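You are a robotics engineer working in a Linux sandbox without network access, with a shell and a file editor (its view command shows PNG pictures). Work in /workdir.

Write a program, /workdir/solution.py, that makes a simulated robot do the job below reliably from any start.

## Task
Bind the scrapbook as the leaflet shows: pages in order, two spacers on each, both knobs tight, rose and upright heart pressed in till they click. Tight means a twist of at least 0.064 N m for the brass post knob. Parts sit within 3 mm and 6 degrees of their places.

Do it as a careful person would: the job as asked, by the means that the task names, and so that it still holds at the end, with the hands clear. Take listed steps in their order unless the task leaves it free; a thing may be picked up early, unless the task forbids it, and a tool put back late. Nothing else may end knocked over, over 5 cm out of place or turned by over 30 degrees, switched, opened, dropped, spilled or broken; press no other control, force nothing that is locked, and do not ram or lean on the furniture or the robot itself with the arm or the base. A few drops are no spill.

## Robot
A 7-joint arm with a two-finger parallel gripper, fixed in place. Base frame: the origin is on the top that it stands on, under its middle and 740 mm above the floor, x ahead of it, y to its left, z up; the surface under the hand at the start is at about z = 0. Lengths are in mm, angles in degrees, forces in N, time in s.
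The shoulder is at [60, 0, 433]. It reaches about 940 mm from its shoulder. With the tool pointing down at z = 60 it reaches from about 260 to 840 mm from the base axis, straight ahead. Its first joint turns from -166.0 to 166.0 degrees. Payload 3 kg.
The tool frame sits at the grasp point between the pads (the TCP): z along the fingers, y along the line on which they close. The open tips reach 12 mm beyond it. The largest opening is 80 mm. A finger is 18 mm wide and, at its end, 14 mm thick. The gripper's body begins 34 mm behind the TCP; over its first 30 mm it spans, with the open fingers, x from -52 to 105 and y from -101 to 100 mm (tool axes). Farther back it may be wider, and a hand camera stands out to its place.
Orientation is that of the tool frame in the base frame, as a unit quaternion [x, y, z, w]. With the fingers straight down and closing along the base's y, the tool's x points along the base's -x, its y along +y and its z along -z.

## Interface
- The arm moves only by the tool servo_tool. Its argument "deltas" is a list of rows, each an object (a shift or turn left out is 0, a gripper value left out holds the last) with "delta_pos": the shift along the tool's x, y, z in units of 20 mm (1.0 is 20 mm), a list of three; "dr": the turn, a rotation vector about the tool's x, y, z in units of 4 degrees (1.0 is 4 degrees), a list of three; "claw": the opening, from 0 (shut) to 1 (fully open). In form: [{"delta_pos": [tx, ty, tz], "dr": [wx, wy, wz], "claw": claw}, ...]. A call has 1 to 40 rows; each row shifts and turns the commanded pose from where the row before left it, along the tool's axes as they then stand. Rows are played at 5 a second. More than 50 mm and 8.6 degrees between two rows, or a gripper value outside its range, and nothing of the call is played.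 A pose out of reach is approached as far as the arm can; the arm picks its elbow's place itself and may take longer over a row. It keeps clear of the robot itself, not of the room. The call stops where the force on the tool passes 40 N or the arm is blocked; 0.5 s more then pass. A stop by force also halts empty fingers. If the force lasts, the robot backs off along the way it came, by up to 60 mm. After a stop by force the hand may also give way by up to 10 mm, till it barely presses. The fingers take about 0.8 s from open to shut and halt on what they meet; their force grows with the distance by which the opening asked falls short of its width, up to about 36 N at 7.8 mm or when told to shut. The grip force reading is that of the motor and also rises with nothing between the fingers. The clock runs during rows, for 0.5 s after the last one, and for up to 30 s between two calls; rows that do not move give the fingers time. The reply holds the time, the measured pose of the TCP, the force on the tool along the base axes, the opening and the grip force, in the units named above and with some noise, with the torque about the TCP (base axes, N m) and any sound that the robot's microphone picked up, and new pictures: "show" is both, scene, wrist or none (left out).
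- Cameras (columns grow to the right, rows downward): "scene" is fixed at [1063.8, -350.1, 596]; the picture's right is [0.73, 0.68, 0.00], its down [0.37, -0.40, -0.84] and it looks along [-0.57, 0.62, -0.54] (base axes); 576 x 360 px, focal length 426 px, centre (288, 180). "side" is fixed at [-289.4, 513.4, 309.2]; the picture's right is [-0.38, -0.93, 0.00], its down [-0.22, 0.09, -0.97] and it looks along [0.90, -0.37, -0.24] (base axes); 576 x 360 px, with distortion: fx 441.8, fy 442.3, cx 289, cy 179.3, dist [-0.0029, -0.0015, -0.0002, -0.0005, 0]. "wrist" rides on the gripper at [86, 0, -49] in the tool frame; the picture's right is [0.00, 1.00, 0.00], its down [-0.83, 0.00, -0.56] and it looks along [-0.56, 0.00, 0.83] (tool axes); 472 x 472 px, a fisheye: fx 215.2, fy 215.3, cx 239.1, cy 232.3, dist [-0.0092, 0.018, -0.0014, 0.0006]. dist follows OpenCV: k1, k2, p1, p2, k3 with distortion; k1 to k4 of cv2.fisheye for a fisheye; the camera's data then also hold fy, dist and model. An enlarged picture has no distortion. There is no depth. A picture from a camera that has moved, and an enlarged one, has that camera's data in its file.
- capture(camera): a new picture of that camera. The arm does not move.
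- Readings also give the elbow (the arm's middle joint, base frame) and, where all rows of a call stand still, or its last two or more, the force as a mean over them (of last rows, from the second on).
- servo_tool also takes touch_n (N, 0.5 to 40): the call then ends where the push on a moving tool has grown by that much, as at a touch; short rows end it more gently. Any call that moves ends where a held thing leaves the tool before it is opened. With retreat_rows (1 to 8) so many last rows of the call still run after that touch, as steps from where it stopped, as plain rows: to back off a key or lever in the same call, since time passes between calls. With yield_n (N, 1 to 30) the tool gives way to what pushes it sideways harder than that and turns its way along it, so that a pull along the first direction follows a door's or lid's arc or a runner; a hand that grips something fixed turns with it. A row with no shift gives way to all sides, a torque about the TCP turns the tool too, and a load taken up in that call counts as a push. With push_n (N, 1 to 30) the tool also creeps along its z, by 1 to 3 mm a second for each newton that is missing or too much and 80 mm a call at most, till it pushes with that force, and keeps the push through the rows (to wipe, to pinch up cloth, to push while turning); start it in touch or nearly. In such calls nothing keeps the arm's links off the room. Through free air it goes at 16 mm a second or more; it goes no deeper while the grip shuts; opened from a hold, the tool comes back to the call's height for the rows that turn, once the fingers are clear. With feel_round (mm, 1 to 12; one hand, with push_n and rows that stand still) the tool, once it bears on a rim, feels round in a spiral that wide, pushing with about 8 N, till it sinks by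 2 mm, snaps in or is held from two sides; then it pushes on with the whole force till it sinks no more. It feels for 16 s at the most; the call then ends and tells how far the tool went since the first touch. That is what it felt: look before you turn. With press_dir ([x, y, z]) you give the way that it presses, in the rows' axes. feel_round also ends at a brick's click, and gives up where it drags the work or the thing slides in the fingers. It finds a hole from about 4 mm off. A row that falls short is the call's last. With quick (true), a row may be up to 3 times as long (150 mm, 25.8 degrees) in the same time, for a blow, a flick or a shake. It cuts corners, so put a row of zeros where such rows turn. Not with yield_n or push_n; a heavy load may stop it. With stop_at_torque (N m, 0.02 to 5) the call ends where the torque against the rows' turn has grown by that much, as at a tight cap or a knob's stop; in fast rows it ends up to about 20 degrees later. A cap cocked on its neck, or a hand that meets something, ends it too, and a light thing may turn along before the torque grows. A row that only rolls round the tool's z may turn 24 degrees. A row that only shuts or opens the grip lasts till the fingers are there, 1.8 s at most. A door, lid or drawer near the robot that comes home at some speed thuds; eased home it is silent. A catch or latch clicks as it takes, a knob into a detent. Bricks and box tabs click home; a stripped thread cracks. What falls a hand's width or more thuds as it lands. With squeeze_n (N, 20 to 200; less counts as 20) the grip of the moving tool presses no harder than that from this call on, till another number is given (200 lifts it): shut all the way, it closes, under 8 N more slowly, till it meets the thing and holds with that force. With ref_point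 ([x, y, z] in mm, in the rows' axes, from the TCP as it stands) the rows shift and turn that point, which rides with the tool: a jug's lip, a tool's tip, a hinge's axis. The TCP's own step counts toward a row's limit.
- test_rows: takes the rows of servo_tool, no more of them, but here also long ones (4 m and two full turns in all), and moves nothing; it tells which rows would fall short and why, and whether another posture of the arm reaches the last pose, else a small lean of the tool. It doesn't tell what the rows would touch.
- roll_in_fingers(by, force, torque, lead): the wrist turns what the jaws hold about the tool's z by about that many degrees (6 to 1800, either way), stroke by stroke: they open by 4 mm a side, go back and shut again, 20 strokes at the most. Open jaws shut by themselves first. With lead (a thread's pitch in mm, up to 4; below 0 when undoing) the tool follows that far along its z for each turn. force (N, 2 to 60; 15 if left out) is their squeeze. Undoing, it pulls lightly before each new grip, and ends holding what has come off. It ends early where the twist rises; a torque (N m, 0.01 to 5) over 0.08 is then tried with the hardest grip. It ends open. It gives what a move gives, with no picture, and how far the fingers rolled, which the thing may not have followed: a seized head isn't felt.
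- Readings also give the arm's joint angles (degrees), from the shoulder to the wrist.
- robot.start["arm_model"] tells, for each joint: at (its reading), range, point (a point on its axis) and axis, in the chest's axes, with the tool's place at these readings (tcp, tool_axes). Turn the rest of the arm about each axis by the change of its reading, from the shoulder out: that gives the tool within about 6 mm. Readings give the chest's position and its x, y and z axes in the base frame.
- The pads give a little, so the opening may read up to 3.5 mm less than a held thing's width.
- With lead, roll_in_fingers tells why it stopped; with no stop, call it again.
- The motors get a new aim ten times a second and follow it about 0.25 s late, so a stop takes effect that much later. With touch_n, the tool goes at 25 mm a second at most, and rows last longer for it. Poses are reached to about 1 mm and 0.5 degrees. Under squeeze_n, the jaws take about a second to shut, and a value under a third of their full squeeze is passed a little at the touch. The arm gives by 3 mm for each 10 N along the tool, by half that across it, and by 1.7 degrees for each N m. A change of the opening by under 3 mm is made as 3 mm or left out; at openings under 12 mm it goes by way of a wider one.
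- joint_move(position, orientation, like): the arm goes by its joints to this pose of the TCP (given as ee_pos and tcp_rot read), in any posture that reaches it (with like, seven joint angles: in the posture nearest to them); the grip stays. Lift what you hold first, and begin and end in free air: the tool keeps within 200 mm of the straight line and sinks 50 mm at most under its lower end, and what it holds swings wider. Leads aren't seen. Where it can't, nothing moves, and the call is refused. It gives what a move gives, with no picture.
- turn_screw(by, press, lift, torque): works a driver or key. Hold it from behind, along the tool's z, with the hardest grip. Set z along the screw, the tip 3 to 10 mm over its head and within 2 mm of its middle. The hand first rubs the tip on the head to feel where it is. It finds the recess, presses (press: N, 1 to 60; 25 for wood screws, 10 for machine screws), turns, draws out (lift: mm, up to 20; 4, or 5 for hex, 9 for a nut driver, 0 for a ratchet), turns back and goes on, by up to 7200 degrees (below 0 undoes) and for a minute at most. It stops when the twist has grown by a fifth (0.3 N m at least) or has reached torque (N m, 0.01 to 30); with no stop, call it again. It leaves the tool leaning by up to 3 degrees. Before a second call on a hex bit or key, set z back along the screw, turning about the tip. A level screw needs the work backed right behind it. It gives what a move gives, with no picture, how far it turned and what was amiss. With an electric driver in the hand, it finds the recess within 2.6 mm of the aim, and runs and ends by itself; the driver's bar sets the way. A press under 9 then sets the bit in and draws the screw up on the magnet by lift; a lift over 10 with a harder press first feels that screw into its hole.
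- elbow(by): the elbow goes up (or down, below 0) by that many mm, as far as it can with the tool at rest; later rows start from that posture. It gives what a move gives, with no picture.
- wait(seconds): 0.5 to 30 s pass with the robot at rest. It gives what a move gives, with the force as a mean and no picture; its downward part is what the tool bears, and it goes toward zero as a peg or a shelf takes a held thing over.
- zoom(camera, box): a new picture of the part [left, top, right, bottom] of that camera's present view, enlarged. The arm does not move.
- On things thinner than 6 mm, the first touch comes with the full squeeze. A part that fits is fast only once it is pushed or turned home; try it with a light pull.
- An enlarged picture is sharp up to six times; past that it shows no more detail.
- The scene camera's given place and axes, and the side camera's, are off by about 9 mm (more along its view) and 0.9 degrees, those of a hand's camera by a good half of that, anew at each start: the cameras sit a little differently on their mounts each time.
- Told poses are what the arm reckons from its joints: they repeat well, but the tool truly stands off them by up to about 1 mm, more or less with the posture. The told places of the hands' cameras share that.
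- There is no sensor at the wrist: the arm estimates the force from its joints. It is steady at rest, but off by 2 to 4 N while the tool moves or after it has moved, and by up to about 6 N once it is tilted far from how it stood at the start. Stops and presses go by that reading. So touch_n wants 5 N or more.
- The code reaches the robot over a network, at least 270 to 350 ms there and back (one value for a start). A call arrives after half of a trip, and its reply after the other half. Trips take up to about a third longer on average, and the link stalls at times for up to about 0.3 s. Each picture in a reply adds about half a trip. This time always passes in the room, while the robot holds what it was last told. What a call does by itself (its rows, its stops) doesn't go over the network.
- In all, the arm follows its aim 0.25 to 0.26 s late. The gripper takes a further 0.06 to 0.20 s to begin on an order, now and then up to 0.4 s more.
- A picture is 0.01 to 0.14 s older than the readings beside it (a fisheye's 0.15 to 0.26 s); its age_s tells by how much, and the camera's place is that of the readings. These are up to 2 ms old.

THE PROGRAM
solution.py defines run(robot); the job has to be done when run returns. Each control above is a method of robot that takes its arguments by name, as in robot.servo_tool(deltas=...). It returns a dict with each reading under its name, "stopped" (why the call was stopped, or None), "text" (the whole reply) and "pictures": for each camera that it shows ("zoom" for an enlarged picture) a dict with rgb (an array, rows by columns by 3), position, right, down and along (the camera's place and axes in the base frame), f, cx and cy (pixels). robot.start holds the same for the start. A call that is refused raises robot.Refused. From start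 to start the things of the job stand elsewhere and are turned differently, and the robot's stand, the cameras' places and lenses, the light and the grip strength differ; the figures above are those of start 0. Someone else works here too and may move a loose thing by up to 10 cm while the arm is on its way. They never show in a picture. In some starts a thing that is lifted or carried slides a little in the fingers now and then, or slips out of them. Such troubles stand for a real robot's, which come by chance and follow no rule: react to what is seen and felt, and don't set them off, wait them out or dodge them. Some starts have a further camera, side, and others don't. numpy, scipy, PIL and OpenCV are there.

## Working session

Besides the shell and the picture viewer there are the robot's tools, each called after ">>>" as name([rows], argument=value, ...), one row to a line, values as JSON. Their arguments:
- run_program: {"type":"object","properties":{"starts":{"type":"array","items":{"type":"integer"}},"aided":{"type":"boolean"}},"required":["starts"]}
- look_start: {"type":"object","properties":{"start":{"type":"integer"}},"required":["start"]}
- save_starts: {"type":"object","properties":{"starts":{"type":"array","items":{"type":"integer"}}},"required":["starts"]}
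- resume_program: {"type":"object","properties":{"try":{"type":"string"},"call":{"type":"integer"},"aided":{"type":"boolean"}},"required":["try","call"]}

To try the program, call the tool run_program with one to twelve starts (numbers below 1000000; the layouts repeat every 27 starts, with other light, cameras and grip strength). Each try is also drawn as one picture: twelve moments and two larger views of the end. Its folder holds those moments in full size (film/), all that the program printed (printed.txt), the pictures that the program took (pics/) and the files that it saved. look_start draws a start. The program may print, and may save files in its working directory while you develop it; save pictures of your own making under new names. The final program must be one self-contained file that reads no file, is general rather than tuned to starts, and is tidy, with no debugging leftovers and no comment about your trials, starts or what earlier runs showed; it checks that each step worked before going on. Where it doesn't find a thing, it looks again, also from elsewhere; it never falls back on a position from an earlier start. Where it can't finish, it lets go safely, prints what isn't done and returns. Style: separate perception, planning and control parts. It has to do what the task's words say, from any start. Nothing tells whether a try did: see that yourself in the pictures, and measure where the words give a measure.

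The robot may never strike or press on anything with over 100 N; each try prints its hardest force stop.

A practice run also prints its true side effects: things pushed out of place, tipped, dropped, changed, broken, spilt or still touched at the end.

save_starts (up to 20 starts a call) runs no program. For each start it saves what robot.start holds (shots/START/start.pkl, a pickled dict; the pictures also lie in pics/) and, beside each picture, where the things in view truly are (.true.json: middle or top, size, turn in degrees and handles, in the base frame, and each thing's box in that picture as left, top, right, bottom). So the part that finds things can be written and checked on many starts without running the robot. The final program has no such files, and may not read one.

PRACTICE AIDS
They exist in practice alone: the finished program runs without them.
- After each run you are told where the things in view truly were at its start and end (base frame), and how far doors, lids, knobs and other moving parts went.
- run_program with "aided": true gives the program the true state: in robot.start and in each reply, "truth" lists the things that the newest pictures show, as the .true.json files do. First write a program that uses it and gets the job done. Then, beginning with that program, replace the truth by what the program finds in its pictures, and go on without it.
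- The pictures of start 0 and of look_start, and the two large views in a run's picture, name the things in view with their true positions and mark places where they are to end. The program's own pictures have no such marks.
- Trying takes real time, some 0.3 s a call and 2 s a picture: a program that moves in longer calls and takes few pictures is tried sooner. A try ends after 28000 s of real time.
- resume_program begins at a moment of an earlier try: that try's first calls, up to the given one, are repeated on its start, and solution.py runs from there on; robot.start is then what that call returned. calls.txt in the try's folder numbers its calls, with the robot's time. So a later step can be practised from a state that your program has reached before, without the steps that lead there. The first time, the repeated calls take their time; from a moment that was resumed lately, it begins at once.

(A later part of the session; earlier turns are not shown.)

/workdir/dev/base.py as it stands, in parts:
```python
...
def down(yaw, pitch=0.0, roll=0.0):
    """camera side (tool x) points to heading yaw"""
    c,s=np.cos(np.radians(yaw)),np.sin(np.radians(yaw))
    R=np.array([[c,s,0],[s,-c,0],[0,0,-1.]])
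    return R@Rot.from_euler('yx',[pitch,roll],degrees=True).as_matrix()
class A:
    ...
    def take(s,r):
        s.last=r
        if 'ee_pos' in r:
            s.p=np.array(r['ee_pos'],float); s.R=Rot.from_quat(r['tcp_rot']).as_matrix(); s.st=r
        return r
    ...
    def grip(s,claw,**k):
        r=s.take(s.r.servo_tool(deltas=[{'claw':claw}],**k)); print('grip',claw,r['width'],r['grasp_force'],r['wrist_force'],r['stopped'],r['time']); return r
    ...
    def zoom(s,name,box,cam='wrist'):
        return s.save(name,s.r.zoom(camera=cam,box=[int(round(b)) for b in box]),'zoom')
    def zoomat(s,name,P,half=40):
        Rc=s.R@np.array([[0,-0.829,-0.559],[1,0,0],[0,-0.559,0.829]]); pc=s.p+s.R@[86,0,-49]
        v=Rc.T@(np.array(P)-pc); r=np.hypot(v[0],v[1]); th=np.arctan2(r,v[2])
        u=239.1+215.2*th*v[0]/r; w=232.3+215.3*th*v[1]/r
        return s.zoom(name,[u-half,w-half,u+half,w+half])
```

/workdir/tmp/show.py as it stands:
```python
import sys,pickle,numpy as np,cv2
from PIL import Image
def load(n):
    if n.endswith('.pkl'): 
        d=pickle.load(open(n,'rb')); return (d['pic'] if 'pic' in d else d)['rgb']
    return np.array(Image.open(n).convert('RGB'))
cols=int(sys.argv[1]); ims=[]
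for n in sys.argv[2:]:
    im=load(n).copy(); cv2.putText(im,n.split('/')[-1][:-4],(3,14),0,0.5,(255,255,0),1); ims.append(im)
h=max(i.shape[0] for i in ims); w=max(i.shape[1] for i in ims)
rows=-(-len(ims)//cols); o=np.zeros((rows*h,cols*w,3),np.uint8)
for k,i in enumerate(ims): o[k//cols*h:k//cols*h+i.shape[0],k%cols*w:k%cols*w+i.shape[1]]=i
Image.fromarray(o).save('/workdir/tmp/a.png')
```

View /workdir/tmp/a.png

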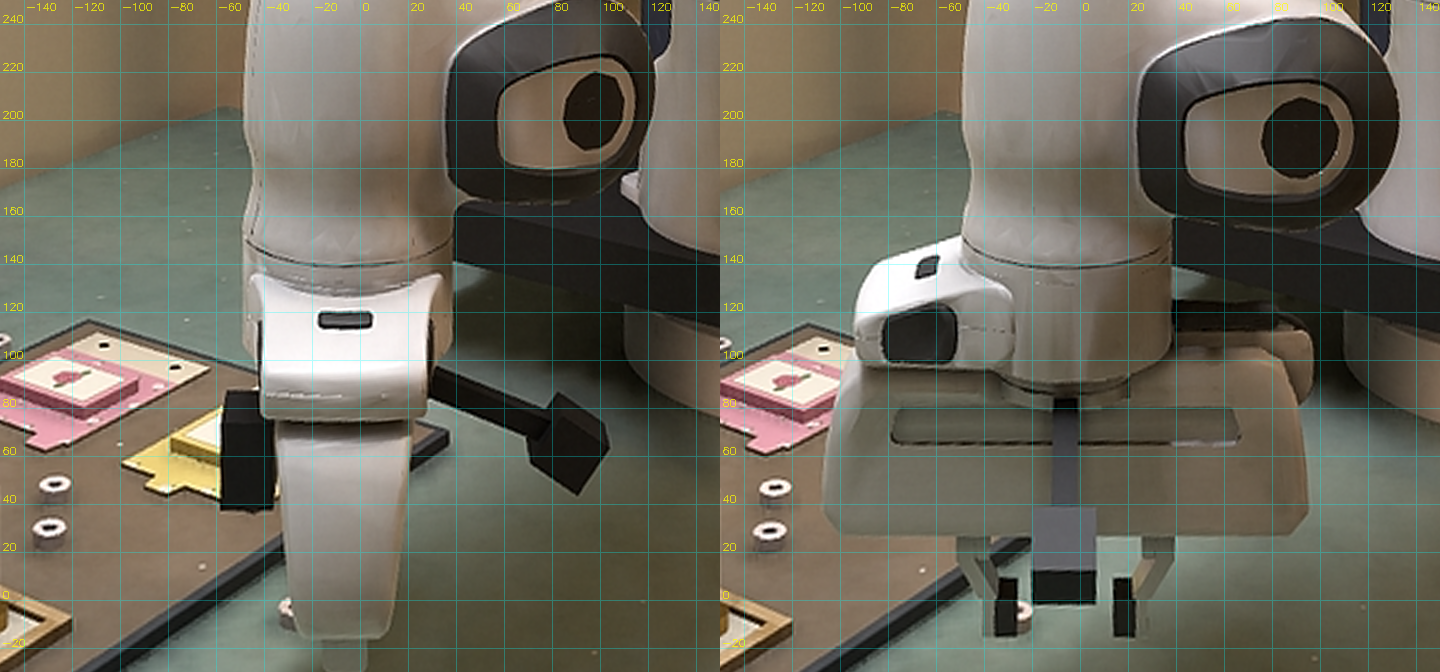

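```bash
cd /workdir; cat >> dev/base.py <<'E'
class B(A):
    def __init__(s,robot):
        A.__init__(s,robot); s.cp,s.cR=s.p.copy(),s.R.copy()
    def sync(s): s.cp,s.cR=s.p.copy(),s.R.copy()
    def say(s,tag,r):
        print(tag,'|',' ; '.join(l for l in r['text'].split('\n') if not l.startswith(('chest','elbow','joint a'))))
    def go(s,p,R=None,step=40,claw=None,still=0,quiet=True,**k):
        R=s.cR if R is None else R; p=np.array(p,float)
        mp,mR=s.p,s.R; s.p,s.R=s.cp,s.cR
        rows=s.rows(p,R,step,claw=claw)+[{'delta_pos':[0,0,0]}]*still
        r=s.take(s.r.servo_tool(deltas=rows,**k))
        s.cp,s.cR=p,R
        if r['stopped'] or 'push_n' in k or 'yield_n' in k: s.sync()
        if r['stopped'] or k or not quiet: s.say('go %s %s'%(p,k),r)
        return r
    def exact(s,p,R=None):
        p=np.array(p,float); s.go(p,R); e=[]
        for i in range(4):
            e.append(np.round(s.p-p,1).tolist())
            if np.linalg.norm((s.p-p)[:2])<0.35: break
            s.go(s.cp+(p-s.p)*0.8)
        print('exact',p,e)
    def to(s,p,R=None,z=135):
        s.go([*s.cp[:2],max(z,s.cp[2])]); s.go([p[0],p[1],z],R)
    def hand(s,name,box=(179,255,299,375)): s.zoom(name,box)
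E
cat > dev/e5.py <<'E'
def run(robot):
    a=B(robot)
    a.go([450,100,200],down(180))
    a.to([320,311],down(180),110); a.zoomat('pg0',[314,311,15],100)
    a.exact([320,311,45]); a.go([320,311,26.6],step=10); a.grip(0)
    a.to([582,195]); a.exact([582,195,96]); a.zoom('pg1',[119,130,359,370])
    a.go([582,195,80],step=4,touch_n=10); a.zoom('pg2',[119,130,359,370])
    a.go([582,195,36],step=8,touch_n=10); a.zoom('pg3',[119,130,359,370])
    a.grip(1); a.to([447,203],down(180)); a.grip(0.4)
    a.exact([447,203,45]); a.go([447,203,24],step=10); a.grip(0); a.hand('sp0')
    a.to([522,167]); a.exact([522,167,94]); a.hand('sp1')
    a.go([522,167,48],step=5,touch_n=10); a.hand('sp2')
    a.grip(0.35); a.hand('sp3')
    a.to([698,155]); a.grip(0.5); a.exact([698,155,45]); a.go([698,155,25],step=10); a.grip(0); a.hand('kn0')
    a.to([522,223]); a.exact([522,223,96]); a.hand('kn1')
    a.go([522,223,80],step=3,touch_n=6); a.hand('kn2')
    for i in range(3):
        r=a.take(robot.roll_in_fingers(by=1800,force=15,torque=0.07,lead=1.0)); a.sync(); a.say('roll',r); a.hand('kn%d'%(3+i))
    a.to([699,275],down(270)); a.grip(0.65); a.exact([699,275,60]); a.go([699,275,38],step=10); a.grip(0); a.hand('ro0')
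    a.go([699,275,90]); a.hand('ro1')
    a.to([582,309],down(270)); a.exact([582,309,50]); a.hand('ro2')
    a.go([582,309,30],step=2,touch_n=6); a.hand('ro3')
    a.go([582,309,30],step=2,touch_n=25); a.hand('ro4')
    a.grip(0.6); a.go([582,309,90]); a.zoomat('ro5',[582,309,30],50)
E
cat dev/base.py dev/e5.py > solution.py
```

```text
(no output)
```

>>> run_program(starts=[4])

```text
start 4: the program ran to its end; ended at 287 s after 96 calls; force stops 0; side effects: al rose broken; picture: runs/009_start4/film.png
truly, at the start (base frame, mm): pink album page middle [314.0, 311.0, 16.0], turned 0.0 degrees; pearl spacer middle [419.0, 73.0, 4.0], turned 103.0 degrees; pearl spacer middle [545.0, 63.0, 4.0], turned -49.0 degrees; green album page middle [868.0, 141.0, 16.0], turned -2.0 degrees; pearl spacer middle [413.0, 232.0, 15.0], turned -67.0 degrees; pearl spacer middle [661.0, 224.0, 15.0], turned 129.0 degrees; yellow album page middle [314.0, 183.0, 16.0], turned 0.0 degrees; pearl spacer middle [449.0, 340.0, 15.0], turned 26.0 degrees; pearl spacer middle [447.0, 203.0, 15.0], turned 22.0 degrees; blue album page middle [831.0, 320.0, 16.0], turned -83.0 degrees; pearl spacer middle [281.0, 408.0, 4.0], turned 111.0 degrees; pearl spacer middle [329.0, 398.0, 4.0], turned -44.0 degrees; front cover middle [570.0, 321.0, 17.0], turned 0.0 degrees; brass post knob middle [698.0, 155.0, 19.0], turned 0.0 degrees; brass post knob middle [698.0, 210.0, 19.0], turned 0.0 degrees; red paper rose middle [699.0, 275.0, 28.0], turned 0.0 degrees
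truly, at the end (base frame, mm): pink album page middle [576.0, 195.0, 28.0], turned 0.0 degrees; pearl spacer middle [419.0, 73.0, 4.0], turned 103.0 degrees; pearl spacer middle [545.0, 63.0, 4.0], turned -49.0 degrees; green album page middle [868.0, 141.0, 16.0], turned -2.0 degrees; pearl spacer middle [413.0, 232.0, 15.0], turned -67.0 degrees; pearl spacer middle [661.0, 224.0, 15.0], turned 129.0 degrees; yellow album page middle [314.0, 183.0, 16.0], turned 0.0 degrees; pearl spacer middle [449.0, 340.0, 15.0], turned 26.0 degrees; pearl spacer middle [522.0, 166.0, 30.0], turned 22.0 degrees; blue album page middle [831.0, 320.0, 16.0], turned -83.0 degrees; pearl spacer middle [281.0, 408.0, 4.0], turned 111.0 degrees; pearl spacer middle [329.0, 398.0, 4.0], turned -44.0 degrees; front cover middle [571.0, 322.0, 17.0], turned 0.0 degrees; brass post knob middle [522.0, 222.0, 77.0], turned 4.0 degrees; brass post knob middle [698.0, 210.0, 19.0], turned 0.0 degrees; red paper rose middle [584.0, 311.0, 28.0], turned 5.0 degrees
  45.] [[0.3, -1.0, 1.8], [0.0, 0.8, -0.2], [-0.4, -0.8, -0.3], [-0.1, 0.3, -0.3]]
grip 0 20.5 42.9 [-0.4, 0.3, 0.5] None 68.3
exact [522. 223.  96.] [[0.2, -0.8, 1.0], [-0.6, -0.6, -0.2], [0.3, 0.1, -0.2]]
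go [522. 223.  80.] {'touch_n': 6} | time: 77.7 ; ee_pos: [522.0, 222.8, 89.7] ; tcp_rot: [0.0, 1.0, 0.0, 0.0] ; wrist_force: [-1.0, -0.5, 2.2] ; torque: [0.06, 0.1, 0.08] ; width: 20.5 ; grasp_force: 43.1 ; joints allow a turn about the tool's z of: [140.0, -280.0] ; stopped in row 5: the force on the tool changed by as much as was asked; the commanded pose now lies on the row's line, as far along as the tool got
roll | time: 141.2 ; ee_pos: [521.8, 222.3, 88.1] ; tcp_rot: [-0.513, 0.858, 0.0, 0.008] ; wrist_force: [-0.8, 1.1, 0.4] ; mean force: [-0.93, 1.21, 0.32] ; torque: [-0.36, -0.1, 0.0] ; width: 33.1 ; grasp_force: 0.1 ; fingers rolled: 598.0 ; strokes: 9
roll | time: 205.3 ; ee_pos: [521.0, 221.2, 84.4] ; tcp_rot: [0.861, 0.508, -0.003, 0.004] ; wrist_force: [0.6, 0.9, 1.5] ; mean force: [0.44, 0.94, 1.44] ; torque: [-0.29, 0.14, -0.08] ; width: 33.7 ; grasp_force: 0.0 ; fingers rolled: 1080.0 ; strokes: 7
roll | time: 250.3 ; ee_pos: [521.8, 222.1, 82.8] ; tcp_rot: [0.046, 0.999, -0.003, 0.004] ; wrist_force: [0.4, 1.4, 1.6] ; mean force: [0.59, 1.47, 1.39] ; torque: [-0.25, 0.08, 0.03] ; width: 33.1 ; grasp_force: 0.1 ; fingers rolled: 467.0 ; strokes: 5 ; stopped: the twist at the wrist rose to the torque asked for
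grip 0.65 52.0 0.0 [-0.7, -0.3, 0.3] None 256.6
exact [699. 275.  60.] [[-0.5, 0.3, -0.8], [0.6, -0.4, 0.6], [-0.3, 0.3, 0.4], [-0.2, 0.4, -0.4]]
grip 0 24.8 42.4 [-0.6, -0.9, 5.8] None 265.0
exact [582. 309.  50.] [[1.2, 0.5, 0.3], [-0.5, -0.4, -0.3], [-0.5, -0.4, -0.3], [-0.5, -0.4, -0.3]]
go [582. 309.  30.] {'touch_n': 6} | time: 279.0 ; ee_pos: [582.4, 310.0, 41.8] ; tcp_rot: [-0.707, 0.708, 0.0, -0.001] ; wrist_force: [0.6, 0.8, 1.0] ; torque: [-0.25, 0.1, 0.14] ; width: 22.7 ; grasp_force: 42.8 ; joints allow a turn about the tool's z of: [210.0, -190.0] ; stopped in row 7: the force on the tool changed by as much as was asked; the commanded pose now lies on the row's line, as far along as the tool got
go [582. 309.  30.] {'touch_n': 25} | time: 281.6 ; ee_pos: [583.3, 309.9, 41.1] ; tcp_rot: [0.707, -0.707, -0.004, 0.001] ; wrist_force: [-3.9, -0.6, 22.9] ; torque: [-0.22, 0.52, 0.12] ; width: 22.5 ; grasp_force: 42.8 ; joints allow a turn about the tool's z of: [210.0, -190.0]
grip 0.6 47.5 0.1 [0.5, 1.0, 0.5] None 284.6
```

```bash
cd /workdir; cd runs/009_start4; cat printed.txt; python3 ../../tmp/show.py 5 pg1.pkl pg3.pkl sp0.pkl sp1.pkl sp3.pkl kn1.pkl kn2.pkl kn5.pkl ro1.pkl ro5.pkl
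```

```text
exact [320. 311.  45.] [[1.2, -0.3, 0.3], [-0.9, 0.3, 0.5], [-0.6, 0.3, 0.3], [1.0, 0.2, -0.5]]
grip 0 65.0 42.8 [-0.5, 1.4, 0.6] None 14.9
exact [582. 195.  96.] [[0.8, 0.3, 0.3], [0.7, 0.0, 0.0], [-0.9, 0.0, 0.1], [0.3, 0.2, 0.0]]
go [582. 195.  80.] {'touch_n': 10} | time: 26.4 ; ee_pos: [582.6, 195.6, 82.2] ; tcp_rot: [0.0, 1.0, 0.0, -0.003] ; wrist_force: [-1.9, 0.7, 5.3] ; torque: [-0.24, 0.16, 0.05] ; width: 64.6 ; grasp_force: 41.4 ; joints allow a turn about the tool's z of: [140.0, -270.0]
go [582. 195.  36.] {'touch_n': 10} | time: 29.7 ; ee_pos: [582.6, 195.9, 40.2] ; tcp_rot: [0.0, 1.0, 0.0, 0.0] ; wrist_force: [-0.9, 0.4, 0.9] ; torque: [-0.16, -0.06, 0.06] ; width: 64.6 ; grasp_force: 41.6 ; joints allow a turn about the tool's z of: [140.0, -270.0] ; stopped in row 6: the force on the tool changed by as much as was asked; the commanded pose now lies on the row's line, as far along as the tool got
grip 1 79.7 0.1 [-0.3, 0.8, 0.3] None 31.5
grip 0.4 31.7 0.0 [1.6, 0.2, 1.5] None 36.2
exact [447. 203.  45.] [[0.1, -0.8, 0.7], [0.0, 0.6, -0.7], [0.0, -0.4, -0.1], [0.1, -0.3, -0.1]]
grip 0 13.9 42.8 [-0.2, 0.0, 1.6] None 43.7
exact [522. 167.  94.] [[0.3, -0.6, 0.5], [0.1, -0.6, 0.4], [-0.2, 0.2, -0.7]]
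go [522. 167.  48.] {'touch_n': 10} | time: 54.0 ; ee_pos: [521.4, 166.2, 48.5] ; tcp_rot: [0.0, 1.0, -0.001, -0.001] ; wrist_force: [0.4, 1.0, 0.8] ; torque: [-0.23, 0.04, 0.05] ; width: 13.9 ; grasp_force: 42.6 ; joints allow a turn about the tool's z of: [150.0, -280.0]
grip 0.35 27.9 0.0 [0.4, 0.9, 0.9] None 55.8
grip 0.5 40.0 0.1 [0.6, 1.2, 0.8] None 61.0
exact [698. 155.  45.] [[0.3, -1.0, 1.8], [0.0, 0.8, -0.2], [-0.4, -0.8, -0.3], [-0.1, 0.3, -0.3]]
grip 0 20.5 42.9 [-0.4, 0.3, 0.5] None 68.3
exact [522. 223.  96.] [[0.2, -0.8, 1.0], [-0.6, -0.6, -0.2], [0.3, 0.1, -0.2]]
go [522. 223.  80.] {'touch_n': 6} | time: 77.7 ; ee_pos: [522.0, 222.8, 89.7] ; tcp_rot: [0.0, 1.0, 0.0, 0.0] ; wrist_force: [-1.0, -0.5, 2.2] ; torque: [0.06, 0.1, 0.08] ; width: 20.5 ; grasp_force: 43.1 ; joints allow a turn about the tool's z of: [140.0, -280.0] ; stopped in row 5: the force on the tool changed by as much as was asked; the commanded pose now lies on the row's line, as far along as the tool got
roll | time: 141.2 ; ee_pos: [521.8, 222.3, 88.1] ; tcp_rot: [-0.513, 0.858, 0.0, 0.008] ; wrist_force: [-0.8, 1.1, 0.4] ; mean force: [-0.93, 1.21, 0.32] ; torque: [-0.36, -0.1, 0.0] ; width: 33.1 ; grasp_force: 0.1 ; fingers rolled: 598.0 ; strokes: 9
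roll | time: 205.3 ; ee_pos: [521.0, 221.2, 84.4] ; tcp_rot: [0.861, 0.508, -0.003, 0.004] ; wrist_force: [0.6, 0.9, 1.5] ; mean force: [0.44, 0.94, 1.44] ; torque: [-0.29, 0.14, -0.08] ; width: 33.7 ; grasp_force: 0.0 ; fingers rolled: 1080.0 ; strokes: 7
roll | time: 250.3 ; ee_pos: [521.8, 222.1, 82.8] ; tcp_rot: [0.046, 0.999, -0.003, 0.004] ; wrist_force: [0.4, 1.4, 1.6] ; mean force: [0.59, 1.47, 1.39] ; torque: [-0.25, 0.08, 0.03] ; width: 33.1 ; grasp_force: 0.1 ; fingers rolled: 467.0 ; strokes: 5 ; stopped: the twist at the wrist rose to the torque asked for
grip 0.65 52.0 0.0 [-0.7, -0.3, 0.3] None 256.6
exact [699. 275.  60.] [[-0.5, 0.3, -0.8], [0.6, -0.4, 0.6], [-0.3, 0.3, 0.4], [-0.2, 0.4, -0.4]]
grip 0 24.8 42.4 [-0.6, -0.9, 5.8] None 265.0
exact [582. 309.  50.] [[1.2, 0.5, 0.3], [-0.5, -0.4, -0.3], [-0.5, -0.4, -0.3], [-0.5, -0.4, -0.3]]
go [582. 309.  30.] {'touch_n': 6} | time: 279.0 ; ee_pos: [582.4, 310.0, 41.8] ; tcp_rot: [-0.707, 0.708, 0.0, -0.001] ; wrist_force: [0.6, 0.8, 1.0] ; torque: [-0.25, 0.1, 0.14] ; width: 22.7 ; grasp_force: 42.8 ; joints allow a turn about the tool's z of: [210.0, -190.0] ; stopped in row 7: the force on the tool changed by as much as was asked; the commanded pose now lies on the row's line, as far along as the tool got
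go [582. 309.  30.] {'touch_n': 25} | time: 281.6 ; ee_pos: [583.3, 309.9, 41.1] ; tcp_rot: [0.707, -0.707, -0.004, 0.001] ; wrist_force: [-3.9, -0.6, 22.9] ; torque: [-0.22, 0.52, 0.12] ; width: 22.5 ; grasp_force: 42.8 ; joints allow a turn about the tool's z of: [210.0, -190.0]
grip 0.6 47.5 0.1 [0.5, 1.0, 0.5] None 284.6
```

View /workdir/tmp/a.png

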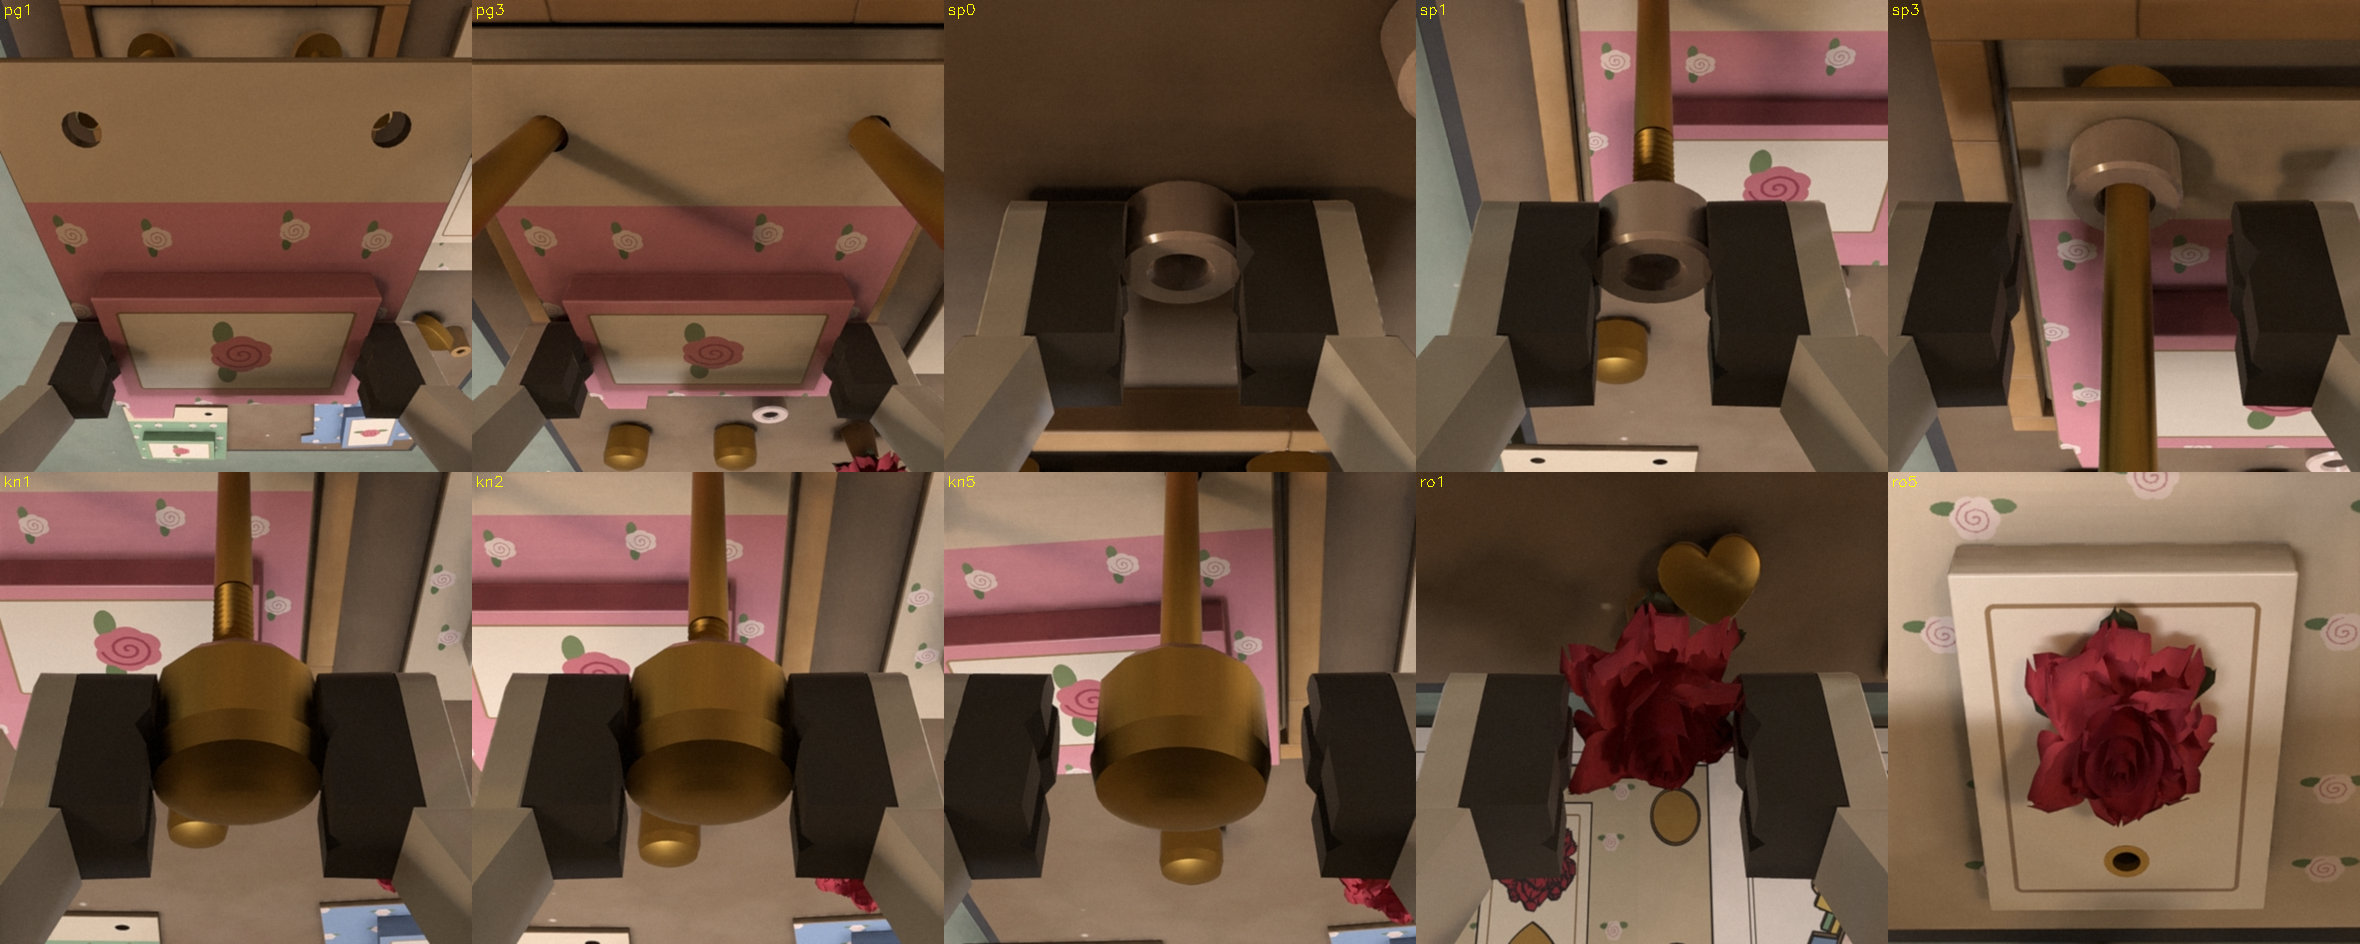

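```bash
cd /workdir; cat >> dev/base.py <<'E'
def thing(r,name):
    return [t for t in r['truth'] if t['name'].endswith(name)]
def outside(a,robot,name,P,cam,half=45):
    p=robot.start['pictures'][cam]; q=np.array([p['right'],p['down'],p['along']])@(np.array(P)-p['position'])
    u=p['cx']+p['f']*q[0]/q[2]; v=p['cy']+p['f']*q[1]/q[2]; h=max(30,half*p['f']/q[2])
    a.zoom(name,[max(0,u-h*1.6),max(0,v-h),min(576,u+h*1.6),min(360,v+h)],cam)
E
cat > dev/e6.py <<'E'
import time
def run(robot):
    print('wall',time.time()%10000)
    a=B(robot)
    k={444:1,370:7,263:10,465:11,154:13,505:19}[int(robot.start['ee_pos'][0])]
    ro=np.array(thing(robot.start,'rose')[0]['centre']); cv=thing(robot.start,'cover')[0]
    c=np.array(cv['centre']); s=1 if abs(cv['yaw'])<90 else -1
    sock=c[:2]+s*np.array([12,-12]); ro=ro[:2]+[-1,0]
    a.go([a.p[0],150,300],down(230)); a.go([*ro,100],down(270),claw=0.65)
    z={13:42,19:34}.get(k,38)
    a.exact([*ro,60]); a.go([*ro,z],step=10)
    a.grip(0,squeeze_n=200 if k==7 else 20)
    a.go([*ro,z],still=3,quiet=False)
    r=a.go([*ro,75],quiet=False); a.hand('h'); print(thing(a.last,'rose'))
    outside(a,robot,'side',[*ro,65],'side')
    if k in (1,7):
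        a.go([*ro,z+1],step=5,touch_n=6); a.grip(0.65); a.go([*ro,80]); return
    a.go([*sock,75]); a.exact([*sock,z+12]); a.go([*sock,z-10],step=2,touch_n=6)
    a.hand('h2'); print(thing(a.last,'rose'))
    if k==10:
        a.grip(0.65); a.go([*sock,75]); a.grip(0); a.hand('h3'); print(thing(a.last,'rose'))
        for f in (6,10,15):
            a.go([*sock,40],step=2,touch_n=f); a.go(a.cp,still=3,quiet=False)
            if 'click' in a.last['text']: break
    else:
        for f in (6,10,14,18):
            r=a.go(a.cp,still=10,push_n=f)
            if 'click' in r['text']: break
        a.grip(0.65)
    a.go([*sock,90]); a.hand('h4'); print(thing(a.last,'rose'))
    print('wall',time.time()%10000)
E
cat dev/base.py dev/e6.py > solution.py; (for i in $(seq 1 40); do ps aux --sort=-%cpu | head -4 | cut -c1-150; sleep 10; done > tmp/ps.txt 2>&1 &)
```

```text
(no output)
```

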